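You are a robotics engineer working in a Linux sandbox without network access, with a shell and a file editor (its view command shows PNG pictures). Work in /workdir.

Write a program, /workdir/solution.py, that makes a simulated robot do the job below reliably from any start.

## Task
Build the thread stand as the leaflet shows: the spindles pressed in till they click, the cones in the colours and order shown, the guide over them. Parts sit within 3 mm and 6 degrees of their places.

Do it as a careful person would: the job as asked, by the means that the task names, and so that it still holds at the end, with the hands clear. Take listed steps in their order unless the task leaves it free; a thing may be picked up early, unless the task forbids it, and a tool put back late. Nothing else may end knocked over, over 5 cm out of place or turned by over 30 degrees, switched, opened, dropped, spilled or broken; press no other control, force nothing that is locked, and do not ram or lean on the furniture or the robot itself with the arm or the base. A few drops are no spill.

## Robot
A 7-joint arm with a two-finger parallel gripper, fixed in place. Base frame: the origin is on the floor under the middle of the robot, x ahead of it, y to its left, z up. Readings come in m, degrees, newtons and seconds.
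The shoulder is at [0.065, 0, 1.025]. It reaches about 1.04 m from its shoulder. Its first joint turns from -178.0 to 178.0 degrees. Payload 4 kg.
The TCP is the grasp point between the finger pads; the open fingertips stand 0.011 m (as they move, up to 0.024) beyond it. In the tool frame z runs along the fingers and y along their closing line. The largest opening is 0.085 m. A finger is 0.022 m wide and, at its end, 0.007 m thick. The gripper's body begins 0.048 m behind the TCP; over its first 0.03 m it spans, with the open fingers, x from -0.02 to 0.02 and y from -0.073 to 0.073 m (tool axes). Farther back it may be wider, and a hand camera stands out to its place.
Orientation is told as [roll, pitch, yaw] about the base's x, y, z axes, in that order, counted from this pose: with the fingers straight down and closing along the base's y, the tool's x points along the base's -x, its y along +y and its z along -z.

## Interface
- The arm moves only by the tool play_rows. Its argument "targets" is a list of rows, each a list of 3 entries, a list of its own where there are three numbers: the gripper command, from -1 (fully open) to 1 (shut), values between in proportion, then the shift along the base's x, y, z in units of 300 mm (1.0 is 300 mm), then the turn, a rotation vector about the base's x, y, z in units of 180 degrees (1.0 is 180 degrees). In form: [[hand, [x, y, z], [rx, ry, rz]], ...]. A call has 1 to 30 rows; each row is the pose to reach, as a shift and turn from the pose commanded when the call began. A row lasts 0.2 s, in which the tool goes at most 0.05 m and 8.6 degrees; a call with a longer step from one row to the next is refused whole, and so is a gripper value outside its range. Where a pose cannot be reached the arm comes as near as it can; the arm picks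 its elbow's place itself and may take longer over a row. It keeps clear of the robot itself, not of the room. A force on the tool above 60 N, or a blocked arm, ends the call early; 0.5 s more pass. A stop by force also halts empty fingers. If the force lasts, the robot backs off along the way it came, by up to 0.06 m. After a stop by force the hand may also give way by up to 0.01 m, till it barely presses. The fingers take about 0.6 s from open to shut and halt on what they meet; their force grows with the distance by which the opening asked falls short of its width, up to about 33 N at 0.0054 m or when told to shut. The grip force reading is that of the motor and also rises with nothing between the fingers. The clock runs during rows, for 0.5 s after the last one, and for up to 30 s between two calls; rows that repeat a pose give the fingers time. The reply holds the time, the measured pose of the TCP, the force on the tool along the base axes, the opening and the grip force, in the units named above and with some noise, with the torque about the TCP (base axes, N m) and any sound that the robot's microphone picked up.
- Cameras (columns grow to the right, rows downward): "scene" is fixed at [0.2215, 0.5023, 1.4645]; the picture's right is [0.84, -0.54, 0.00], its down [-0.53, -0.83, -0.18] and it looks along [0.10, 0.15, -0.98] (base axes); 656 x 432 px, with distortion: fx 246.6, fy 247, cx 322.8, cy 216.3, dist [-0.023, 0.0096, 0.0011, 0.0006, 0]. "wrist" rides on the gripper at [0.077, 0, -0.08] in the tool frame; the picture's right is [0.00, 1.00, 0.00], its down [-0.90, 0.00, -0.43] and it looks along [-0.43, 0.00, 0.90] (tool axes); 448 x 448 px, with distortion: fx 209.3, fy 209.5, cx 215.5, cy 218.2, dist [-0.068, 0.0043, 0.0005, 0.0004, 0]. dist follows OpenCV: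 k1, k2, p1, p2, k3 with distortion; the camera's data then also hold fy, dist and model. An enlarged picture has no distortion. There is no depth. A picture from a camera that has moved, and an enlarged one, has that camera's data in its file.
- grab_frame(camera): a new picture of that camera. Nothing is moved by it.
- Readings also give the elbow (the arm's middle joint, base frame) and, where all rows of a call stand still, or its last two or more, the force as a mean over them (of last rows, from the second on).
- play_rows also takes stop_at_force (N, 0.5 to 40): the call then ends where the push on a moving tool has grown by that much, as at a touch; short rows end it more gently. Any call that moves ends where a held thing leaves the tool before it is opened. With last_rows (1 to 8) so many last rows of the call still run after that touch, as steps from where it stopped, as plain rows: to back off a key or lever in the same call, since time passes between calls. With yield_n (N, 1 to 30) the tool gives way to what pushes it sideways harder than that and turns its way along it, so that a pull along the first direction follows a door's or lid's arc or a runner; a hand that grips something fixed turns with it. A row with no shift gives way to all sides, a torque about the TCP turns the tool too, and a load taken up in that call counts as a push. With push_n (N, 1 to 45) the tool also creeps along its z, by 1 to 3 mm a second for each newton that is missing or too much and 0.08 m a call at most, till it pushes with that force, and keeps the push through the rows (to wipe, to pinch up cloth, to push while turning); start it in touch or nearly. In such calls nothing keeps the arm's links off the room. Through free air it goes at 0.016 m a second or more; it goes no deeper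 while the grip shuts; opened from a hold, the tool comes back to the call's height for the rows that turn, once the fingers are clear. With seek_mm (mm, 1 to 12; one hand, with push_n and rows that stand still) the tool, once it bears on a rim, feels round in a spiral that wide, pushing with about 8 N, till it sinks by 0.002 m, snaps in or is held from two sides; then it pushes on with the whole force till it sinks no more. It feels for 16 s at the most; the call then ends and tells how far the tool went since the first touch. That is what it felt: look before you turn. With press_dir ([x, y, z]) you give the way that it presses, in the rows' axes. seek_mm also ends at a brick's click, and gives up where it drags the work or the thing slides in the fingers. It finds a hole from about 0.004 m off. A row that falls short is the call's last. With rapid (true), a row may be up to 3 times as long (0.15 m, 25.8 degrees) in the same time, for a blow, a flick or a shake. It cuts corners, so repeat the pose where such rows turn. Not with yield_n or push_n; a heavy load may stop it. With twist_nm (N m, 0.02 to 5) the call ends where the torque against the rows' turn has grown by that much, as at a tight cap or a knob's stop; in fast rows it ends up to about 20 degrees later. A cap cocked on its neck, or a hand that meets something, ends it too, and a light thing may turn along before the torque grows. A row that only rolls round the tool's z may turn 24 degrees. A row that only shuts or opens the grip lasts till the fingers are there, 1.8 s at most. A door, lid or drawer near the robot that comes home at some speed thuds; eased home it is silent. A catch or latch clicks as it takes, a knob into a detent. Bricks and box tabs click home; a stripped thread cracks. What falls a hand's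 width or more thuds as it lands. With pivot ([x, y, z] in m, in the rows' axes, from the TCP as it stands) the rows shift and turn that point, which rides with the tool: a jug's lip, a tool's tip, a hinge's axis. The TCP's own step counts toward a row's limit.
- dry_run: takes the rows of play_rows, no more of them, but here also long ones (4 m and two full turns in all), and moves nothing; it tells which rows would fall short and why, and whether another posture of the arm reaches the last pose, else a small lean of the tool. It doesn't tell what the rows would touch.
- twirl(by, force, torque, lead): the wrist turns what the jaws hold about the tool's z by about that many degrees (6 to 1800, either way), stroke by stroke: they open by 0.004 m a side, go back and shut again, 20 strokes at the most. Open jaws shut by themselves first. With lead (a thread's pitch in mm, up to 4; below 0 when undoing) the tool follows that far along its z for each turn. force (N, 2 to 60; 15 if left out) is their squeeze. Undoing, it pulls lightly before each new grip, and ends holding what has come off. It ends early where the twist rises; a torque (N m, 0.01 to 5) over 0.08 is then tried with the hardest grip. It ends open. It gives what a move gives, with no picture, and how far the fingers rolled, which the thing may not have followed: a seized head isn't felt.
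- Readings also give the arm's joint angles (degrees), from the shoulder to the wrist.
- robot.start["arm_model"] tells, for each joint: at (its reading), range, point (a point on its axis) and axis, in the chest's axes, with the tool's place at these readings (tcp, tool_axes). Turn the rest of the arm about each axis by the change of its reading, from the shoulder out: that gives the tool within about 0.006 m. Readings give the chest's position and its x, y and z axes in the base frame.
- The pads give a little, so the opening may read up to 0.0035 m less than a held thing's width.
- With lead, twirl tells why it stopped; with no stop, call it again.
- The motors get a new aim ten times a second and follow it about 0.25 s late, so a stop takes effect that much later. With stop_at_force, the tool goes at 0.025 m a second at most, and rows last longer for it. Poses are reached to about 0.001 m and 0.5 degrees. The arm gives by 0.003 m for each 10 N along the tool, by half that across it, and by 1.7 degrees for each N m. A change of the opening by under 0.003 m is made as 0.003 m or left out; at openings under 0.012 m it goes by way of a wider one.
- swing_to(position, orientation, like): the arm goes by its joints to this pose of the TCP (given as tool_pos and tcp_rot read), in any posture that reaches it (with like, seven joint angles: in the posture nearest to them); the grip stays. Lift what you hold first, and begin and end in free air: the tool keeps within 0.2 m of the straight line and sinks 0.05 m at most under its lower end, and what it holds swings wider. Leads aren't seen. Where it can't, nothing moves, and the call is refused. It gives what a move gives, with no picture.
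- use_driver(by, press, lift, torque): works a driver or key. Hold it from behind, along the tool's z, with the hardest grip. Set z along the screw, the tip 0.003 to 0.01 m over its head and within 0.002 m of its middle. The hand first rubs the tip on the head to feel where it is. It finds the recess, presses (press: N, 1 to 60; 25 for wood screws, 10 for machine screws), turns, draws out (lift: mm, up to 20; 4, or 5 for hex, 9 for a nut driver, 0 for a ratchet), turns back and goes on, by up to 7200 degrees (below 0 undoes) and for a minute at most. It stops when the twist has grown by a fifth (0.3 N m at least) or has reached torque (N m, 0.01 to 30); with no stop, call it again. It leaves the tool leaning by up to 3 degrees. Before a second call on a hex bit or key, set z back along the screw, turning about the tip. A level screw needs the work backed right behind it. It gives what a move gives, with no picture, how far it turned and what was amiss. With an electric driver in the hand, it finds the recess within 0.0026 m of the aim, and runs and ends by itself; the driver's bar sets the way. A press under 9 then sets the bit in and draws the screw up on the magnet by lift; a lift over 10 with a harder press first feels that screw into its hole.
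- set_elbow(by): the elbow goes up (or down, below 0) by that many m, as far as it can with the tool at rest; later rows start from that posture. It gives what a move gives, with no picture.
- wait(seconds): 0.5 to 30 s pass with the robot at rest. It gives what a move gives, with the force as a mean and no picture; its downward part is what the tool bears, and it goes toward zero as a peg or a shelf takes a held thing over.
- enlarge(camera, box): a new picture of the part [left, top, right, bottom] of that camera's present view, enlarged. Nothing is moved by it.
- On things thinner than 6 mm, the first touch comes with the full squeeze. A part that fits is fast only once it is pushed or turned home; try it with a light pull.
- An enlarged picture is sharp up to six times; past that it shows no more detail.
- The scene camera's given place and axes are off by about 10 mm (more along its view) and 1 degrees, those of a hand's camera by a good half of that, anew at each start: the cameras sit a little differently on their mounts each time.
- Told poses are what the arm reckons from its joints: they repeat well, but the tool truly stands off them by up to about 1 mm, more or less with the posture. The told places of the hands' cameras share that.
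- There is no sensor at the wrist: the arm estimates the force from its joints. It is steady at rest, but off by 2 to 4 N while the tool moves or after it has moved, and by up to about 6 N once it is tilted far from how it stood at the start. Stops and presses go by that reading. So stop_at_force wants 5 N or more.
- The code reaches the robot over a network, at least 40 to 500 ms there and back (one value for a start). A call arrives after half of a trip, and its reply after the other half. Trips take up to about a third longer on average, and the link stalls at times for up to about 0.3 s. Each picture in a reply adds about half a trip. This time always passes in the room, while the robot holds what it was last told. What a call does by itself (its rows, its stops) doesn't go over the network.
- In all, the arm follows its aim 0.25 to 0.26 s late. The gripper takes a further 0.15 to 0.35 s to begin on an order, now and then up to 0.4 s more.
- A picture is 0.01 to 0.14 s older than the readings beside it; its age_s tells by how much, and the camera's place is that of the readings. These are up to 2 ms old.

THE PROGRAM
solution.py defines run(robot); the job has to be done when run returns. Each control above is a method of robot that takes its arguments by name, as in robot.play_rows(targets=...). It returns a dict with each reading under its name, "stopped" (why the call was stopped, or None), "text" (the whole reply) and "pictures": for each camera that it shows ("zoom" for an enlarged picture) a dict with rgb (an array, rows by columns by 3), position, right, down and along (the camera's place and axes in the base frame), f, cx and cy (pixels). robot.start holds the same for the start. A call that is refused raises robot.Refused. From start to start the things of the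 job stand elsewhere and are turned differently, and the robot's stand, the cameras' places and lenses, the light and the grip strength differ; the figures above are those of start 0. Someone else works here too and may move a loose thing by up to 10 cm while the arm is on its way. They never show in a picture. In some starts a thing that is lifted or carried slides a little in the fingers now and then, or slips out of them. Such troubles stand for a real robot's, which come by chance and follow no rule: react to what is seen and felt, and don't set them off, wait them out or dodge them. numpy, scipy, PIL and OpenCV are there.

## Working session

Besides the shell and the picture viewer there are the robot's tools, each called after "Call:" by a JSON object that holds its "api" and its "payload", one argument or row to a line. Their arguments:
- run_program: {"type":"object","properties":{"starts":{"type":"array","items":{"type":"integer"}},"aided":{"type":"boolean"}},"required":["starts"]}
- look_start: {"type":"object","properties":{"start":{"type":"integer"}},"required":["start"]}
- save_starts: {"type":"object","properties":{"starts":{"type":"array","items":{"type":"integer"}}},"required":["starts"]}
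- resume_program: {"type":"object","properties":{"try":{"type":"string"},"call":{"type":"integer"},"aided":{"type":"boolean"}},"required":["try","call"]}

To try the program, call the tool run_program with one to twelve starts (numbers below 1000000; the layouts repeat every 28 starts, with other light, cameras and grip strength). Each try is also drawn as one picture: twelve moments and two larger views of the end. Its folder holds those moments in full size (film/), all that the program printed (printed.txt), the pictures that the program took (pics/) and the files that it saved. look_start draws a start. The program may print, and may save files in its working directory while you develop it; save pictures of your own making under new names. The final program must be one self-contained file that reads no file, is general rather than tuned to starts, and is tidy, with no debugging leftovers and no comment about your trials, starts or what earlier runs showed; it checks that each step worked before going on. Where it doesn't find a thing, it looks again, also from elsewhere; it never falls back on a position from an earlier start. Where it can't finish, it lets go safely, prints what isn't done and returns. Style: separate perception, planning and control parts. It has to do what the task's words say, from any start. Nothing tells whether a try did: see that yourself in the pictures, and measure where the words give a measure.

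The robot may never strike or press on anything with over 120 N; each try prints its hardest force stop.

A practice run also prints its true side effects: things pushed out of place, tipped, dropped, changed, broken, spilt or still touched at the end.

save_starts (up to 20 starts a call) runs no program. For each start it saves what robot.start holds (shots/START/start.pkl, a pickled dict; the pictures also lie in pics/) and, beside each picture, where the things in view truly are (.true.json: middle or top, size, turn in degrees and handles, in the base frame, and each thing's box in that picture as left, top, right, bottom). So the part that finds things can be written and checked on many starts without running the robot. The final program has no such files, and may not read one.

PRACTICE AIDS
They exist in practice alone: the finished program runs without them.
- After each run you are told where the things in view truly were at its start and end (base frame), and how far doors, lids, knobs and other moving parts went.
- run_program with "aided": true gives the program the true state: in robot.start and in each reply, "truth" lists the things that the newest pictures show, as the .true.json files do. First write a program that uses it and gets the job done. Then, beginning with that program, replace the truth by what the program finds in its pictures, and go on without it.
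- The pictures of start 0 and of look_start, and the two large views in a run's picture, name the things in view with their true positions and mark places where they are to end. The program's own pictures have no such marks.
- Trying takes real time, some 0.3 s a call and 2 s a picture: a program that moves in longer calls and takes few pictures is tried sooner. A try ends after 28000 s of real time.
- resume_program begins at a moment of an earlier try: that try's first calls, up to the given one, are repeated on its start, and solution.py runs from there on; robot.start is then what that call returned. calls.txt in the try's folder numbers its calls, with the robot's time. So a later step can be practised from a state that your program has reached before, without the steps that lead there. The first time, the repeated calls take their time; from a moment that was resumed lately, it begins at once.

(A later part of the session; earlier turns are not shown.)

```bash
cd /workdir && cat src/f_control.py
```

```text
from e_planning import *  # LINK

# ======================================================================================================
# Control
# ======================================================================================================

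READ_AXES = np.diag([-1.0, 1.0, -1.0])   # the tool's axes where its orientation reads 0, 0, 0
FULL_WIDTH = 85                          # the fingers' largest opening, mm
OVER = 6 * MM                            # how far over a seat's mouth the felt way down begins
# Where to try a mouth, one place after the other: at its middle, then on two rings round it.
HOPS = np.vstack([np.zeros(3), heading(np.arange(6) * 60 * DEG) * 1.8 * MM,
                  heading((np.arange(6) + 0.5) * 60 * DEG) * 3.2 * MM])


class Setback(Exception):
    """A step didn't work out, and can be tried again after a new look."""


class Arm:
    """Moves the tool and the fingers, and keeps the latest readings.

    aim, opening: the commanded pose and the commanded opening (mm); pose, width: the measured ones.
    """

    def __init__(self, robot):
        self.robot, self.kinematics = robot, Kinematics(robot.start)
        self.clicked, self.held_width = False, None
        self.note(robot.start)
        self.aim, self.opening = self.pose, FULL_WIDTH

    def note(self, reply):
        axes = Rotation.from_euler("xyz", reply["tcp_rot"], degrees=True).as_matrix() @ READ_AXES
        self.pose, self.joints = pose(reply["tool_pos"], axes), np.radians(reply["joint angles"])
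        self.width, self.force = reply["width"] / MM, np.array(reply["wrist_force"])
        self.stopped = reply["stopped"]
        self.clicked |= "snap" in str(reply.get("heard"))

    def call(self, control, **arguments):
        try:
            self.note(control(**arguments))
        except self.robot.Refused as refusal:
            raise Setback(f"the robot refused a move ({refusal})") from refusal

    @property
    def holds(self):
        return self.held_width is not None and self.width > 0.35 * self.held_width

    def off(self, tool):
        return np.linalg.norm((self.pose - tool)[:3, 3])

    def play(self, tools, **options):
        """Runs through tool poses that are a row apart. Returns whether it got to the last one without a stop."""
        fingers = float(1 - 2 * self.opening / FULL_WIDTH)
        for first in range(0, len(tools), 30):
            batch = tools[first:first + 30]
            shifts, turns = (batch[:, :3, 3] - self.aim[:3, 3]) / 0.3, turn_between(self.aim, batch) / np.pi
            rows = [[fingers, shift.tolist(), turn_.tolist()] for shift, turn_ in zip(shifts, turns)]
            self.call(self.robot.play_rows, targets=rows, **options)
            self.aim = self.pose if self.stopped else batch[-1]
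            if self.held_width is not None and not self.holds:
                raise Setback("the part slipped out of the fingers")
            if self.stopped:
                return False
        return True

    def move(self, stops, pace=1.0, fingers_first=False):
        """Goes through the stops in free air and comes to rest."""
        stops = [self.aim] + [b for a, b in itertools.pairwise([self.aim, *stops]) if np.abs(a - b).max() > 1e-5]
        tools = self.kinematics.sweep(stops, eased=True, pace=pace) if len(stops) > 1 else np.array(stops)
        arrived = self.play(np.array([self.aim] * fingers_first + [*tools, tools[-1]]))
        off = self.off(stops[-1])
        self.aim = self.pose if off > 2.5 * MM else shifted(self.aim, 0.25 * (self.pose - self.aim)[:3, 3])
        if not arrived or off > 8 * MM:
            raise Setback(f"the arm was held up ({self.stopped or 'out of reach'})")

    def feel(self, start, way, depths, force):
        """Goes to a nearby pose and from there through the depths along a direction, till it meets the force."""
        tools = [*self.kinematics.sweep([self.aim, start]), *shifted(start, np.multiply.outer(depths, way))]
        free = self.play(np.array(tools), stop_at_force=force)
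        if not free:
            self.aim = shifted(start, way * ((self.pose - start)[:3, 3] @ way))
        return free

    def shift(self, by):
        """A short straight step, in touch or not."""
        self.play(np.array([shifted(self.aim, by)] * 2))

    def ease_off(self):
        """Stops pushing on what the tool touches."""
        if self.off(self.aim) > 2.5 * MM:
            self.move([self.pose], pace=0.3)

    def shut(self):
        self.opening = 0
        self.play(np.array([self.aim] * 2))

    def wait(self, seconds):
        self.call(self.robot.wait, seconds=seconds)

    def swing(self, tool, joints):
        """Goes by the joints to a pose and a posture."""
        angles = Rotation.from_matrix(tool[:3, :3] @ READ_AXES).as_euler("xyz", degrees=True)
        self.call(self.robot.swing_to, position=tool[:3, 3].tolist(), orientation=angles.tolist(),
                  like=np.degrees(joints).tolist())
        self.aim = tool if self.off(tool) < 2.5 * MM else self.pose


def creep(length, slowly=0.0):
    """Depths for a felt move over a length, in short steps over its first stretch."""
    return np.r_[np.arange(2 * MM, slowly, 2 * MM), np.linspace(slowly, length, int((length - slowly) / (20 * MM)) + 2)[1:]]


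class Hand:
    """The moves that are made in touch with things."""
    TOUCH = 7           # force that counts as a touch, N
    PUSH = 16           # push that a gripped part bears without sliding in the fingers, N
    FIRM = 50           # hardest push with the fingertips, N

    def __init__(self, arm):
        self.arm = arm

    def height_over(self, tool):
        return self.arm.pose[2, 3] - tool[2, 3]

    def take(self, tool, width):
        """From where it hovers, grips a part of this width (mm) at a tool pose and lifts it."""
        arm, hover, opening = self.arm, raised(tool, -HOVER), self.arm.opening
        arm.feel(hover, tool[:3, 2], creep(HOVER), self.TOUCH)
        if arm.off(tool) > 3 * MM:
            arm.move([hover], pace=0.5)
            raise Setback("the hand met something on its way to the part")
        arm.shut()
        if not max(width - 9, 0.35 * width) < arm.width < width + 5:
            self.let_go(opening)
            raise Setback("the fingers didn't close on the part")
        arm.held_width = width
        if not arm.feel(arm.aim, UP, creep(LIFT), 2 * self.TOUCH) and arm.holds:
            arm.move([tool], pace=0.3)
            self.let_go(opening)
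            raise Setback("the part is caught on something")

    def let_go(self, opening):
        """Opens to a width (mm) and backs away along the fingers."""
        arm = self.arm
        arm.ease_off()
        arm.opening, arm.held_width = min(opening, FULL_WIDTH), None
        arm.move([raised(arm.aim, -HOVER)], pace=0.6, fingers_first=True)

    def lower(self, tool, entry, foot):
        """Lowers the held part along the upright line through a tool pose, until it bears on something.

        foot: the part's lower end in the tool's frame, which is kept on its line though the tool leans a little.
        """
        arm = self.arm
        lean = (arm.aim - arm.pose)[:3, :3] @ foot
        start = pose(tool[:3, 3] + lean + UP * (entry + OVER), arm.aim[:3, :3])
        arm.feel(start, -UP, creep(OVER + entry + 16 * MM, slowly=2 * OVER), self.TOUCH)

    def insert(self, tool, seat, foot, tries):
        """From over its mouth, brings the held part into a seat, where the tool has this pose."""
        arm, arm.clicked = self.arm, False
        for hop in HOPS[:tries]:
            self.lower(shifted(tool, hop), seat.entry, foot)
            if arm.clicked or self.height_over(tool) < seat.entry - 5 * MM:
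                break
            arm.move([shifted(arm.aim, UP * (min(seat.entry, 15 * MM) + OVER))], pace=0.5)
        else:
            raise Setback(f"the {seat.name} didn't find its way in")
        if not arm.clicked and (seat.kind.clicks or self.height_over(tool) > 3 * MM):
            arm.feel(arm.aim, -UP, creep(self.height_over(tool) + 26 * MM, slowly=14 * MM), self.PUSH)
        if not arm.clicked and self.height_over(tool) > 4 * MM:
            if arm.feel(arm.aim, UP, creep(seat.entry + 2 * GAP - self.height_over(tool)), self.PUSH):
                raise Setback(f"the {seat.name} didn't go home")

    def press(self, tool):
        """From over a tool pose, pushes straight down with the shut fingertips, till it clicks or at the hardest.

        Returns whether what it pressed on is now as low as the pose says.
        """
        arm, arm.clicked, unloaded = self.arm, False, self.arm.force
        above = arm.aim
        arm.feel(above, -UP, creep(self.height_over(tool) + 12 * MM), self.TOUCH)
        start = arm.pose
        for _ in range(16):
            missing = self.FIRM - (arm.force - unloaded)[2]
            if arm.clicked or missing < 1 or self.height_over(tool) < -7 * MM:
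                break
            arm.shift((start - arm.pose)[:3, 3] * (1, 1, 0) - UP * np.clip(0.6 * missing, 1.5, 5) * MM)
        arm.ease_off()
        home = arm.clicked or abs(self.height_over(tool)) < 2.5 * MM
        arm.move([above], pace=0.5)
        return home


class Eyes:
    """Takes pictures with the hand's camera and the fixed one."""

    def __init__(self, robot, arm):
        self.robot, self.arm, self.camera = robot, arm, Camera()
        self.first = View(robot.start["pictures"]["wrist"], self.camera, arm.pose, self.hand())

    @property
    def mount(self):
        """The hand camera's pose in the tool's frame."""
        return inverse(self.first.tool) @ self.first.pose

    def hand(self):
        return hand_shape(int(round(self.arm.width)))

    def from_pose(self, tool):
        """A stand-in for the view from a tool pose, to tell what it would show."""
        return self.first.carried(tool, self.hand())

    def view(self, reply):
        view = View(*reply["pictures"].values(), self.camera)
        view.tool = view.told @ inverse(self.first.told) @ self.first.tool
        view.covers = [(self.hand(), view.tool)]
        return view

    def look(self):
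        return self.view(self.robot.grab_frame(camera="wrist"))

    def look_closely(self, points, detail=0.0):
        """An enlarged picture that holds the points, with pixels no finer than `detail` (m) there."""
        view = self.from_pose(self.arm.pose)
        pixels = np.clip(view.project(points), 0, view.size)
        finest = detail / view.pixel_size(points.mean(0)) * view.size.min()
        side = int(np.clip(max(np.ptp(pixels, axis=0).max() + 24, finest), view.size.min() / 5.5, view.size.min()))
        corner = np.clip((pixels.min(0) + pixels.max(0) - side) / 2, 0, view.size - side).astype(int)
        return self.view(self.robot.enlarge(camera="wrist", box=[*corner.tolist(), *(corner + side).tolist()]))

    def look_at(self, kind, frame):
        """A whole picture and, where its pixels are too coarse for a part at this pose, an enlarged one."""
        views = [self.look()]
        if kind.fine:
            views.append(self.look_closely(apply(frame, kind.shape.corners), kind.detail * MM))
        return views

    def look_from_above(self):
        return View(self.robot.grab_frame(camera="scene")["pictures"]["scene"], Camera())
```

```bash
cd /workdir && cat src/g_job.py harness.py
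```

```text
from f_control import *  # LINK

# ======================================================================================================
# The job
# ======================================================================================================

# Viewpoints in the table's frame: the point looked at and the camera's place (mm), and the hand's roll (degrees).
BASE_LOOK = ((0, -30, 0), (0, -70, 440), 0)
LEAFLET_LOOKS = [((30, 110, 90), (30, -190, 420), 0), ((60, 110, 50), (120, -150, 330), 0)]
SIDE_LOOKS = [((-250, -40, 20), (-290, -70, 360), 60), ((0, -70, 0), (150, -200, 240), 0),
              ((170, -50, 0), (260, -90, 300), -70)]
CORNER_LOOKS = [((280, -140, 0), (240, -150, 330), 0), ((290, 130, 0), (300, 20, 330), 0),
                ((-280, 130, 20), (-270, -10, 340), 0), ((-280, -140, 20), (-250, -170, 330), 0)]
STAND_LOOKS = [((0, -15, 120), (-110, -260, 380), 0), ((0, -15, 120), (150, -250, 380), 0)]


class Job:
    """Runs the steps of the leaflet, and starts a step afresh after each setback."""
    MOST_SETBACKS = 10

    def __init__(self, robot):
        self.arm = Arm(robot)
        self.hand, self.eyes = Hand(self.arm), Eyes(robot, self.arm)
        self.world = self.planner = None
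        self.held = None          # the load while a part is in the hand
        self.bound_for = None     # the seat that it is meant for
        self.misses = 0           # how often it has failed to go in
        self.lost_at = None       # where a missing part was last known
        self.failed_takes = []

    # Getting about

    @property
    def load(self):
        return self.held or Load(max(self.arm.width, self.arm.opening))

    def try_going(self, tool):
        way = self.planner.route(self.arm.joints, self.arm.aim, tool, self.load)
        if way:
            self.arm.move(way[0])
        return bool(way)

    def go(self, tool):
        if not self.try_going(tool):
            raise Setback("there is no free way for the arm")

    def repose(self):
        """Brings the empty hand high over the table and the arm into its best posture."""
        arm, (hub, joints) = self.arm, self.planner.hub()
        if not self.try_going(hub):
            for share in (1, 0.6, 0.3):
                higher = shifted(arm.aim, UP * share * max(hub[2, 3] - arm.aim[2, 3], 10 * MM))
                if arm.kinematics.follow(arm.joints, arm.kinematics.sweep([arm.aim, higher])) is not None:
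                    arm.move([higher])
                    break
        if np.abs(arm.joints - joints).max() > 8 * DEG:
            arm.swing(hub, joints)

    def go_to_any(self, tools):
        """Goes to one of the first tool poses that it can reach, if need be from its best posture, and returns it."""
        for tool in tools[:6]:
            if self.try_going(tool):
                return tool
        self.repose()
        return next((tool for tool in tools[:30] if self.try_going(tool)), None)

    def looks(self, stations):
        """Views from those of the viewpoints that the arm can get to."""
        views, self.arm.opening = [], FULL_WIDTH
        for aim, eye, roll in stations:
            aim, eye = apply(self.world.table, np.array([aim, eye]) * MM)
            if self.go_to_any(self.planner.viewpoints(aim, eye, roll * DEG, self.eyes.mount)) is not None:
                views.append(self.eyes.look())
        return views

    # Finding things

    def first_sight_of_base(self):
        """The base's rough pose; the arm is turned aside if it doesn't show."""
        start = self.arm.aim
        for aside in (0, -25, 15, -50):
            if aside:
                pivot = pose(self.arm.kinematics.shoulder)
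                self.arm.move([shifted(pivot @ turn_about_z(aside * DEG) @ inverse(pivot) @ start, UP * 80 * MM)])
            for look in (self.eyes.look_from_above, self.eyes.look):
                base = find_base(look())
                if base is not None:
                    return base
        raise Setback("the base is nowhere to be seen")

    def read_leaflet(self, views):
        """Finds the leaflet and returns the order of the cones in it; the views that it takes join the given ones."""
        world = self.world
        for station in LEAFLET_LOOKS:
            views += self.looks([station])
            world.leaflet = find_leaflet(views, world.base)
            if world.leaflet is not None:
                close = self.eyes.look_closely(on_leaflet(world.leaflet, rectangle((-30, 130), (10, 110), 0)))
                order = read_cone_order(close, world.leaflet)
                if order:
                    return order
        raise Setback("the leaflet can't be read")

    def survey(self):
        """Finds the base, reads the leaflet, corrects the hand camera's mount and finds the parts."""
        base = self.first_sight_of_base()
        world = self.world = World(base, base)
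        self.planner = Planner(self.arm.kinematics, world)
        self.repose()
        views = self.looks([BASE_LOOK])
        if not track_base(views, world, (15, 15, 15, 1, 1, 2)):
            raise Setback("the hand's camera doesn't see the base")
        world.table = world.base
        order = self.read_leaflet(views)
        views += self.looks(SIDE_LOOKS)
        base = calibrate(views, world.base)
        world.table = world.base = pose(base[:3, 3], axes_from(UP, base[:3, 0]))
        leaflet = find_leaflet(views, world.base)
        world.leaflet = world.leaflet if leaflet is None else leaflet
        self.eyes.camera.white = paper_white(views, world.leaflet)
        Search(views, world).find_missing()
        if world.missing():
            Search(views + self.looks(CORNER_LOOKS), world).find_missing()
        world.seats = stand_seats(order)

    def forget(self, part):
        self.lost_at = part.middle
        self.world.parts.remove(part)
        for seat in self.world.seats:
            if seat.part is part:
                seat.part, seat.pressed = None, False

    def search(self):
        """Looks for missing parts, first round where one was lost, then all over the table."""
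        world, rounds = self.world, [SIDE_LOOKS + [BASE_LOOK], CORNER_LOOKS]
        if self.lost_at is not None:
            spot = apply(inverse(world.table), self.lost_at) / MM * (1, 1, 0)
            rounds.insert(0, [(spot, spot + (x, -70, 330), roll) for x, roll in ((-90, 30), (90, -30))])
        views = []
        for stations in rounds:
            for view in self.looks(stations):
                views.append(view)
                for part in vanished(view, world):
                    self.forget(part)
            Search(views, world).find_missing()
            if not world.missing():
                break
        self.lost_at = None

    # Moving a part

    def plan(self, parts, seats):
        """The best transfer that the arm can carry out, from its present posture or from its best one."""
        hub, best_joints = self.planner.hub()
        for way in self.planner.options(parts, seats):
            if any(np.abs(way.take - failed).max() < 0.02 for failed in self.failed_takes):
                continue
            if self.planner.rehearse(self.arm.joints, self.arm.aim, way):
                return way
            if self.planner.rehearse(best_joints, hub, way):
                self.repose()
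                return way
        self.failed_takes = []
        self.forget(parts[0])
        raise Setback(f"there is no way to take the {seats[0].kind.name}")

    def take(self, way):
        """Goes to a part, makes sure that it and its neighbours are still there, and picks it up."""
        part, expected = way.part, way.part.pose
        self.arm.opening = min(way.grip.width + way.opening, FULL_WIDTH)
        self.go(raised(way.take, -HOVER))
        views = self.eyes.look_at(part.kind, part.pose)
        gone = [] if relocate(views, self.world, part) else [part]
        gone += [other for other in vanished(views[0], self.world) if other is not part]
        for other in gone:
            self.forget(other)
        tool = part.pose @ inverse(expected) @ way.take
        if gone or np.linalg.norm((tool - way.take)[:3, 3]) > 7 * MM:
            raise Setback("a part isn't where it was")
        self.failed_takes.append(way.take)
        self.held, self.bound_for, self.misses = way.load, way.seat, 0
        self.hand.take(tool, way.grip.width)
        self.failed_takes.pop()

    def choose_seat(self):
        """Where to leave the held part and the tool's pose there: its seat if possible, else a free place."""
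        choices = [[self.bound_for], [seat for seat in self.world.next_seats() if seat.takes(self.held.part)]]
        for seats in choices * (self.misses < 3) + [None]:
            found = self.planner.delivery(self.arm.joints, self.arm.aim, self.held,
                                          self.planner.parkings(self.held.part) if seats is None else seats)
            if found:
                return found
        raise Setback("there is no place to leave the part")

    def measure_load(self, views):
        """Sees how the part lies in the hand, and returns how far that is from what was thought."""
        load, shape = self.held, self.held.part.kind.shape
        held = locate_in_hand(views, shape, load.held)
        if held is None:
            self.misses += 1
            raise Setback("the part doesn't show in the hand")
        for view in views:
            view.covers.append((shape, view.tool @ held))
        slide, load.held = np.linalg.norm(apply(held, shape.corners) - apply(load.held, shape.corners), axis=1), held
        return slide.max()

    def carry(self):
        """Brings the held part over its seat, and looks at it and at the base there."""
        load = self.held
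        for _ in range(3):
            self.bound_for, leave = self.choose_seat()
            self.go(shifted(leave, UP * (self.bound_for.entry + LIFT)))
            views = self.eyes.look_at(load.part.kind, self.arm.pose @ load.held)
            if self.measure_load(views) < 15 * MM:
                track_base(views[:1], self.world, (3, 3, 2, 0.1, 0.1, 1), load.part)
                return
        raise Setback("the part keeps sliding in the fingers")

    def sight(self, seat):
        """Measures the held part and the seat's mouth together, from two places."""
        world, load, shape = self.world, self.held, seat.kind.shape
        leave = self.planner.aligned(self.arm.aim, load, seat)
        end = shape.corners[np.linalg.norm(shape.corners, axis=1) < 115 * MM]
        mouth = world.mouth_of(seat) + heading(np.arange(4) * np.pi / 2) * 14 * MM
        views = []
        for tool in self.planner.sights(load, leave, seat, self.eyes.from_pose):
            self.go(tool)
            points = np.vstack([apply(self.arm.pose @ load.held, end), mouth])
            views.append(self.eyes.look_closely(points, seat.kind.detail * MM))
        self.measure_load(views)
        if not locate_mouth(views, world, seat, load.part) and not self.misses:
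            self.misses += 1
            raise Setback(f"the seat of the {seat.name} doesn't show clearly")

    def deliver(self):
        """Puts the held part into its seat, or down on a free place, and checks that it is there."""
        self.carry()
        world, load, seat = self.world, self.held, self.bound_for
        for_good = seat in world.seats
        if for_good and seat.kind.fine:
            self.sight(seat)
        leave = self.planner.aligned(self.arm.aim, load, seat)
        self.go(shifted(leave, UP * (seat.entry + OVER)))
        self.misses += 1
        if for_good:
            self.hand.insert(leave, seat, load.held[:3, 3], tries=6 * self.misses - 5)
        else:
            self.hand.lower(leave, seat.entry, np.zeros(3))
        part, self.held = load.part, None
        part.pose = world.place_of(seat) if for_good else self.arm.pose @ load.held
        seat.part, seat.pressed = part, self.arm.clicked
        self.hand.let_go(load.width + OPEN_TO_LEAVE)
        if not (is_seated if for_good else relocate)([self.eyes.look()], world, part) and not seat.pressed:
            self.forget(part)
            raise Setback(f"the {seat.name} isn't where it was left")

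    def press_home(self, seat):
        """Presses a part that stands in its seat, but hasn't clicked, with the fingertips."""
        self.arm.opening, tools = 0, self.planner.pressings(seat.part)
        above = self.go_to_any(shifted(tools, UP * 2 * GAP))
        seat.pressed = above is not None and self.hand.press(shifted(above, -UP * 2 * GAP))
        if not seat.pressed:
            self.forget(seat.part)
            raise Setback(f"the {seat.name} can't be pressed home")

    # The whole

    def take_stock(self):
        """After a setback: gives things time to come to rest, and notes whether the part has left the hand."""
        if self.held is None:
            return
        self.arm.wait(1)
        if not self.arm.holds:
            if self.arm.held_width is not None:
                self.held.part.pose = self.arm.pose @ self.held.held
                self.forget(self.held.part)
            self.held = self.arm.held_width = None

    def inspect(self):
        """Looks at the finished stand, and empties the seats whose parts aren't seen in them."""
        views = self.looks(STAND_LOOKS)
        for seat in self.world.seats:
            if seat.kind in (CONES, MASTS, GUIDES) and not is_seated(views, self.world, seat.part):
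                self.forget(seat.part)
                raise Setback(f"the {seat.name} isn't in its seat")

    def advance(self):
        """Does the next thing that is due. Returns whether there is more to do."""
        world = self.world
        if world is None or not world.seats:
            self.survey()
        elif self.held is not None:
            self.deliver()
        elif self.lost_at is not None:
            self.search()
        elif unpressed := [seat for seat in world.seats if seat.part is not None and not seat.done]:
            self.press_home(unpressed[0])
        elif seats := world.next_seats():
            parts = [part for part in world.loose() if any(seat.takes(part) for seat in seats)]
            if not parts:
                self.search()
                raise Setback(f"no {seats[0].name} is at hand")
            self.take(self.plan(parts, seats))
        else:
            self.inspect()
            return False
        return True

    def build(self):
        for _ in range(self.MOST_SETBACKS):
            try:
                while self.advance():
                    pass
                return
            except Setback as setback:
                print(f"Setback: {setback}")
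                self.take_stock()

    def put_down(self):
        """Leaves the held part on a free place, or else on whatever is under it."""
        self.misses = self.MOST_SETBACKS
        try:
            self.deliver()
        except Setback:
            if self.arm.holds:
                self.arm.feel(self.arm.aim, -UP, creep(self.hand.height_over(self.world.table)), Hand.TOUCH)
                self.hand.let_go(self.arm.width + OPEN_TO_LEAVE)
            self.held = self.arm.held_width = None

    def withdraw(self):
        """Empties the hand and takes it clear of the work."""
        try:
            if self.held is not None:
                self.put_down()
            if self.planner is not None:
                self.repose()
        except Setback as setback:
            print(f"The hand isn't clear: {setback}")

    def report(self):
        if self.world is None or not self.world.seats:
            return "Nothing is built, as the kit and its leaflet couldn't be made out."
        undone = [seat.name for seat in self.world.seats if not seat.done]
        return f"Not in place: {', '.join(undone)}." if undone else "The thread stand is built."


def run(robot):
    job = Job(robot)
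    job.build()
    job.withdraw()
    print(job.report())
import pickle as _pk, time as _tm, traceback as _tb
NOTES=[]; _R=[None]
def _note(text):
    r=_R[0]; NOTES.append('%4d %s'%(len(r.log) if r else -1,text))
def _f(T):
    s=step_of(T); return '[%s]'%' '.join('%.1f'%x for x in np.r_[s[:3]/MM,s[3:]/DEG])
_SH={id(k.shape):k.name for k in (SPINDLES,HOLDERS,CONES,MASTS,GUIDES)}; _SH.update({id(BASE):'base',id(LEAFLET):'leaflet'})
_locate=locate
def locate(views,shape,guess,covers=()):
    import sys
    frame,borne=_locate(views,shape,guess,covers); who=sys._getframe(1).f_code.co_name
    if who not in('accept','find_base','calibrate','<listcomp>') and not (who=='vanished' and borne>.5):
        _note('  %s %s %.2f d%s'%(who,_SH.get(id(shape)),borne,_f(inverse(guess.about)@frame@inverse(guess.frame)@guess.about)))
    return frame,borne
def _wrap(cls,name,show):
    old=getattr(cls,name)
    def new(self,*a,**k):
        try: out=old(self,*a,**k)
        except Setback as e: _note('%s SETBACK %s'%(name,e)); raise
        _note('%s %s'%(name,show(self,out,*a,**k))); return out
    setattr(cls,name,new)
_b=lambda job,T:_f(inverse(job.world.base)@T)
_wrap(Job,'plan',lambda s,w,*a:'%s %s c%.1f o%d take%s leave%s %s'%(w.part.colour,w.part.kind.name,w.cost,w.opening,_b(s,w.take),_b(s,w.leave),'' if w.seat in s.world.seats else 'PARK'))
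_parts=lambda s,*a:' '.join('%s%s%s'%(p.colour[:3],p.kind.name[0],_b(s,p.pose)) for p in s.world.loose())+' missing %s'%[(k.name,c) for k,c in s.world.missing()]
_wrap(Job,'survey',lambda s,o:'base %s mount %s order %s '%(_f(s.world.base),_f(s.eyes.camera.mount),[x.colour for x in s.world.seats[8:12]])+_parts(s))
_wrap(Job,'search',_parts); _wrap(Job,'repose',lambda s,o:np.degrees(s.arm.joints).round())
_wrap(Job,'take',lambda s,o,w:'width %.1f'%s.arm.width); _wrap(Job,'deliver',lambda s,o:'done'); _wrap(Job,'inspect',lambda s,o:'ok')
_st=lambda s,T:'off %s F %s %s'%(_f(pose((s.arm.pose-T)[:3,3],s.arm.pose[:3,:3]@T[:3,:3].T)),s.arm.force.round(1),'CLICK' if s.arm.clicked else '')
_wrap(Hand,'lower',lambda s,o,T,*a:_st(s,T)+' '+str(s.arm.stopped)[:20]); _wrap(Hand,'insert',lambda s,o,T,*a,**k:_st(s,T)); _wrap(Hand,'press',lambda s,o,T:str(o))
_wrap(Job,'measure_load',lambda s,o,v:'%.1f w%.1f'%(o/MM,s.arm.width))
class Logged:
    def __init__(s,robot):
        s._r=robot; s.start=robot.start; s.Refused=robot.Refused; s.log=[]; s.t0=_tm.time()
    def __getattr__(s,name):
        def call(**kw):
            o=getattr(s._r,name)(**kw); s.log.append((name,kw,o,_tm.time()-s.t0))
            if len(s.log)%60==0: s.save()
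            if o.get('heard'): _note('  heard %s F %s'%(o['heard'],o.get('wrist_force')))
            if o.get('stopped') and ('stop_at_force' not in kw or 'the force on' not in o['stopped']): _note('  stopped %s'%o['stopped'])
            return o
        return call
    def save(s):
        _pk.dump((dict(s.start),s.log),open('log.pkl','wb')); open('notes.txt','w').write('\n'.join(NOTES)+'\n')
_run=run
def run(robot):
    r=_R[0]=Logged(robot); NOTES.clear()
    try: _run(r)
    except Exception: print(_tb.format_exc())
    finally:
        r.save(); print('calls',len(r.log),'real %.0f'%(_tm.time()-r.t0),'sim',max([o.get('time_s',0) for _,_,o,_ in r.log]+[0]))
```

```bash
cd /workdir && cat src/c_vision.py
```

```text
from b_kit import *  # LINK

# ======================================================================================================
# Perception
# ======================================================================================================


@dataclass
class Camera:
    """A camera: the correction (in its own frame) of the pose that is told for it, and the logs of white paper in it."""
    mount: np.ndarray = field(default_factory=lambda: np.eye(4))
    white: np.ndarray = None


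class View:
    """One picture and what it takes to relate its pixels to the room."""

    def __init__(self, picture, camera, tool=None, hand=None):
        left, _, right = np.linalg.svd(np.column_stack([picture["right"], picture["down"], picture["along"]]))
        self.told = pose(picture["position"], left @ right)
        self.camera, self.tool = camera, tool
        self.covers = [] if hand is None else [(hand, tool)]
        self.focal = np.array([picture["f"], picture.get("fy", picture["f"])], float)
        self.centre = np.array([picture["cx"], picture["cy"]], float) - 0.5
        self.distortion = np.array(picture.get("dist", np.zeros(5)), float)
        self.rgb = np.asarray(picture["rgb"], np.float32)
        self.size = np.array(self.rgb.shape[1::-1])
        self.tone = cv2.GaussianBlur(255 * (self.rgb / 255) ** 0.75, (0, 0), 0.7)
        self.edge_maps = {}

    @property
    def pose(self):
        return self.told @ self.camera.mount

    @property
    def eye(self):
        return self.pose[:3, 3]

    def carried(self, tool, hand=None):
        """This view as if the tool that bears the camera had stood at another pose."""
        other = copy.copy(self)
        other.told, other.tool = tool @ inverse(self.tool) @ self.told, tool
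        other.covers = [(hand or self.covers[0][0], tool)]
        return other

    def project(self, points):
        """Pixels of points; those beside or behind the camera fall far outside the picture."""
        local = (points - self.eye) @ self.pose[:3, :3]
        x, y = np.moveaxis(np.clip(local[..., :2] / np.maximum(local[..., 2:], 1e-6), -1.9, 1.9), -1, 0)
        k1, k2, p1, p2, k3 = self.distortion
        r2 = x * x + y * y
        gain = 1 + np.minimum(r2, 3) * (k1 + np.minimum(r2, 3) * (k2 + r2 * k3))
        bent = [x * gain + 2 * p1 * x * y + p2 * (r2 + 2 * x * x), y * gain + p1 * (r2 + 2 * y * y) + 2 * p2 * x * y]
        return np.stack(bent, axis=-1) * self.focal + self.centre

    def on_level(self, pixels, height):
        """The points at a height that show at these pixels."""
        matrix = np.array([[self.focal[0], 0, self.centre[0]], [0, self.focal[1], self.centre[1]], [0, 0, 1]])
        flat = cv2.undistortPoints(np.asarray(pixels, float).reshape(-1, 1, 2), matrix, self.distortion)[:, 0]
        rays = np.c_[flat, np.ones(len(flat))] @ self.pose[:3, :3].T
        return self.eye + rays * (height - self.eye[2]) / np.minimum(rays[:, 2:], -1e-3)

    def frames(self, pixels, border=2):
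        return ((pixels >= border) & (pixels <= self.size - 1 - border)).all(-1)

    def pixel_size(self, point):
        return np.linalg.norm(point - self.eye) / self.focal[0]

    def shows(self, points, covers=()):
        """Which points lie in the picture, clear of the hand and of the given (shape, pose) pairs."""
        shown = self.frames(self.project(points))
        for shape, frame in [*self.covers, *covers]:
            rays, to_middle = points - self.eye, apply(frame, shape.middle) - self.eye
            nearest = np.clip(rays @ to_middle / (rays ** 2).sum(-1), 0, 1)[..., None] * rays
            doubtful = shown & (np.linalg.norm(nearest - to_middle, axis=-1) < shape.radius)
            if doubtful.any():
                back = inverse(frame)
                shown[doubtful] = ~shape.hides(apply(back, self.eye), apply(back, points[doubtful]), 0.4 * MM)
        return shown

    def sample(self, image, pixels):
        """Values of an image-sized array at pixels, which may be stacked in any way."""
        x, y = np.moveaxis(np.clip(np.rint(pixels), 0, self.size - 1).astype(int), -1, 0)
        return image[y, x]

    @cached_property
    def grain(self):
        """Per pixel, the way across the edge there as a complex number of twice its angle, near 0 in flat places."""
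        slope = cv2.Sobel(self.tone, cv2.CV_32F, 1, 0) / 8 + 1j * cv2.Sobel(self.tone, cv2.CV_32F, 0, 1) / 8
        doubled, power = (slope ** 2).sum(-1), (np.abs(slope) ** 2).sum(-1)
        real, imaginary, power = (cv2.GaussianBlur(a, (0, 0), 0.8) for a in (doubled.real, doubled.imag, power))
        return (real + 1j * imaginary) / (power + 12)

    @cached_property
    def logs(self):
        return np.log(cv2.GaussianBlur(self.rgb, (0, 0), 0.8) + 6)

    def edge_near(self, pixels, across, slack):
        """How clearly an edge with the given way across it passes within `slack` pixels, from 0 to 1."""
        slack = int(min(slack, 16))
        if slack not in self.edge_maps:
            disc = cv2.getStructuringElement(cv2.MORPH_ELLIPSE, (2 * slack + 1, 2 * slack + 1))
            fits = [(self.grain * np.exp(-1j * k * np.pi / 6)).real.astype(np.float32) for k in range(12)]
            self.edge_maps[slack] = np.stack([cv2.dilate(np.maximum(fit, 0) ** 3, disc) for fit in fits])
        x, y = np.moveaxis(np.clip(np.rint(pixels), 0, self.size - 1).astype(int), -1, 0)
        way = np.rint(np.arctan2(across[..., 1], across[..., 0]) * 12 / np.pi).astype(int) % 12
        return self.edge_maps[slack][way, y, x] * self.frames(pixels)


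class Outline:
    """The edge points of a shape at a pose that a view shows, with their pixels and the ways across them."""

    def __init__(self, view, shape, frame, covers=()):
        eye = apply(inverse(frame), view.eye)
        local, ways = shape.edges(eye)
        facing = ~shape.hides(eye, local.reshape(-1, 3), -0.4 * MM).reshape(local.shape[:2])
        shown = facing.copy()
        shown[facing] = view.shows(apply(frame, local[facing]), covers)
        gaps = np.linalg.norm(np.diff(view.project(apply(frame, local)), axis=1), axis=-1).mean(1)
        stride = np.ceil(np.maximum(shown.sum(1) / 18, 2 / (gaps + 1e-6))).astype(int)[:, None]
        kept = shown & (np.cumsum(shown, axis=1) % stride == stride // 2)
        self.view, self.share, self.local = view, shown.sum() / max(facing.sum(), 1), local[kept]
        points = apply(frame, self.local)
        self.pixels = view.project(points)
        self.along = unit(view.project(points + ways[kept] @ frame[:3, :3].T * 1e-4) - self.pixels)
        self.across = self.along[:, ::-1] * (1, -1)
        self.pixel_size = view.pixel_size(apply(frame, shape.middle))
        self.offsets = self.strengths = None

    def seek(self, reach):
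        """Notes for each point the strongest edges of the picture that run its way within reach (m)."""
        span = int(np.clip(reach / self.pixel_size, 2, 40))
        steps = np.arange(-span - 1, span + 1.1, 0.5)
        strip = (self.pixels[:, None, None] + self.across[:, None, None] * steps[:, None, None]
                 + self.along[:, None, None] * np.array([-1.2, 0, 1.2])[:, None]).astype(np.float32)
        strip = strip.reshape(len(strip), -1, 2)
        tones = cv2.remap(self.view.tone, strip, None, cv2.INTER_LINEAR, borderMode=cv2.BORDER_REPLICATE)
        tones = tones.reshape(len(strip), len(steps), 3, 3)
        rise = np.linalg.norm((tones[:, 2:] - tones[:, :-2]).mean(2), axis=-1)
        drift = np.linalg.norm(tones[:, 1:-1, 2] - tones[:, 1:-1, 0], axis=-1) / 2.4
        before, here, after = rise[:, :-2], rise[:, 1:-1], rise[:, 2:]
        peaks = np.where((here >= before) & (here > after) & (here > 2.5 + 1.5 * drift[:, 1:-1]), here, 0)
        places = steps[2:-2] + 0.25 * np.clip((before - after) / np.minimum(before - 2 * here + after, -1e-6), -2, 2)
        best = np.argsort(-peaks, axis=1)[:, :4]
        self.offsets, self.strengths = np.take_along_axis(places, best, 1), np.take_along_axis(peaks, best, 1)

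    def misfit(self, frame, tolerance):
        """Per point: its place, its distance from the likeliest edge (pixels), that distance's gradient, a weight."""
        points = apply(frame, self.local)
        moved = self.view.project(points[None] + np.vstack([np.zeros(3), np.eye(3) * 1e-5])[:, None])
        across = ((moved - self.pixels) * self.across).sum(-1)
        errors = across[0][:, None] - self.offsets
        scale = max(tolerance / self.pixel_size, 0.45)
        weights = np.sqrt(self.strengths / (self.strengths + 25)) / (1 + (errors / scale) ** 2) ** 2
        pick = np.arange(len(points)), weights.argmax(1)
        noise = np.hypot(0.5 * scale, 0.15 * MM / self.pixel_size)
        return points, errors[pick], (across[1:] - across[0]).T / 1e-5, weights[pick] / (2 * noise) ** 2

    def support(self):
        """Per point, how well the picture bears it out, from -1 (an edge runs across it) to 1."""
        way = self.across[:, 0] + 1j * self.across[:, 1]
        return (self.view.sample(self.view.grain, self.pixels) * np.conj(way) ** 2).real


def outlines(views, shape, frame, covers=(), reach=None):
    found = [Outline(view, shape, frame, covers) for view in views]
    found = [outline for outline in found if len(outline.local) >= 5]
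    if reach:
        for outline in found:
            outline.seek(reach)
    return found


def support(views, shape, frame, covers=()):
    """How well the views bear out a shape at a pose (0 if they don't show it), and the most of it that one shows."""
    seen = outlines(views, shape, frame, covers)
    if not seen:
        return 0.0, 0.0
    return np.concatenate([outline.support() for outline in seen]).mean(), max(outline.share for outline in seen)


class Guess:
    """Where a thing is expected: a pose, and how far off it may be.

    spread: three shifts (mm) and three turns (degrees) in the frame `about`; a point stands for level axes there.
    """

    def __init__(self, frame, spread, about):
        self.frame = frame
        self.spread = np.array(spread, float) * np.repeat([MM, DEG], 3)
        self.about = about if np.ndim(about) == 2 else pose(about)

    def at(self, steps):
        return self.about @ nudge(steps) @ inverse(self.about) @ self.frame

    def play(self, shape):
        """About how far the shape's points may be from where they are expected."""
        arm = np.linalg.norm(apply(self.frame, shape.middle) - self.about[:3, 3]) + 0.6 * shape.radius
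        return np.hypot(self.spread[:3].max(), arm * self.spread[3:].max())


def scan(views, shape, guess, covers, count=4):
    """A few distinct steps from the guess at which the shape's edges lie near edges of the views."""
    seen = outlines(views, shape, guess.frame, covers)
    random = np.random.default_rng(0)
    steps = random.normal(size=(1500, 6))
    play = guess.play(shape)
    for slack in 0.4 / 2 ** np.arange(max(3, np.log2(play / (3 * MM)))):
        frames, scores = guess.at(steps * guess.spread), -0.002 * (steps ** 2).sum(1)
        for outline in seen:
            some = slice(None, None, len(outline.local) * len(seen) // 120 + 1)
            pixels = outline.view.project(apply(frames, outline.local[some]))
            near = outline.view.edge_near(pixels, outline.across[some], slack * play / outline.pixel_size)
            scores += near.mean(1) / len(seen)
        best = distinct(steps[np.argsort(-scores)[:300]], 2 * slack, 24, guess, shape, play)
        steps = np.vstack([best, np.repeat(best, 30, axis=0) + random.normal(size=(30 * len(best), 6)) * slack])
    return best[:count] * guess.spread


def distinct(steps, share, count, guess, shape, play):
    """The first steps, in units of the guess's spread, that put the shape at places apart from each other."""
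    ends = apply(guess.at(steps * guess.spread), [shape.low, shape.high])
    kept, left = [], np.ones(len(steps), bool)
    while left.any() and len(kept) < count:
        kept.append(left.argmax())
        left &= np.linalg.norm(ends - ends[kept[-1]], axis=-1).max(1) > share * play
    return steps[kept]


def refine(views, shape, guess, covers, step, reach):
    """The step from the guess, near the given one, at which the shape's edges best match the views."""
    stiffness, axes = np.diag(1 / guess.spread ** 2), guess.about[:3, :3]
    while reach > 0.4 * MM:
        seen = outlines(views, shape, guess.at(step), covers, reach)
        for tolerance in reach * np.array([0.6, 0.4, 0.3, 0.2]):
            matrix, pull, frame = stiffness.copy(), stiffness @ step, guess.at(step)
            for outline in seen:
                points, errors, gradients, weights = outline.misfit(frame, tolerance)
                rows = np.c_[gradients @ axes, np.cross(points - apply(guess.about, step[:3]), gradients) @ axes]
                matrix += rows.T @ (rows * weights[:, None])
                pull += rows.T @ (errors * weights)
            step = step - np.linalg.solve(matrix, pull)
        reach /= 2.2
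    return step


def locate(views, shape, guess, covers=()):
    """The pose near the guess that the views bear out best, and how well they do."""
    reach = np.clip(0.4 * guess.play(shape), 1.2 * MM, 4 * MM)
    found = []
    for step in [np.zeros(6), *scan(views, shape, guess, covers)]:
        step = refine(views, shape, guess, covers, step, reach)
        borne = support(views, shape, guess.at(step), covers)[0]
        found.append((borne - 0.004 * ((step / guess.spread) ** 2).sum(), borne, guess.at(step)))
    _, borne, frame = max(found, key=lambda entry: entry[0])
    return frame, borne


def calibrate(views, base, covers=()):
    """Corrects the mount of the views' camera together with the base's pose, which is returned."""
    camera = views[0].camera
    stiffness = np.diag(1 / np.r_[[8 * MM] * 3, [1 * DEG] * 3, [50 * MM] * 3, 0.05 * DEG, 0.05 * DEG, 5 * DEG] ** 2)
    apart = [locate([view], BASE, Guess(base, (8, 8, 8, 0.7, 0.7, 1), base), covers)[0] for view in views]
    for tolerances in ((30, 15, 8, 4, 2, 1), (1.5, 1, 0.6, 0.4), (0.6, 0.4, 0.3, 0.2)):
        seen = [outline for view, frame in zip(views, apart) for outline in outlines([view], BASE, frame, covers, 2 * MM)]
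        for tolerance in tolerances:
            matrix = stiffness.copy()
            pull = stiffness @ np.r_[step_of(camera.mount), np.zeros(3), np.cross(UP, base[:3, 2])]
            for outline in seen:
                points, errors, gradients, weights = outline.misfit(base, tolerance * MM)
                eye, axes = outline.view.eye, outline.view.pose[:3, :3]
                rows = np.c_[-gradients @ axes, -np.cross(points - eye, gradients) @ axes,
                             gradients, np.cross(points - base[:3, 3], gradients)]
                matrix += rows.T @ (rows * weights[:, None])
                pull += rows.T @ (errors * weights)
            step = -np.linalg.solve(matrix, pull)
            camera.mount = camera.mount @ nudge(step[:6])
            base = pose(base[:3, 3] + step[6:9], turn(step[9:]) @ base[:3, :3])
        apart = [base] * len(views)
    return base
```

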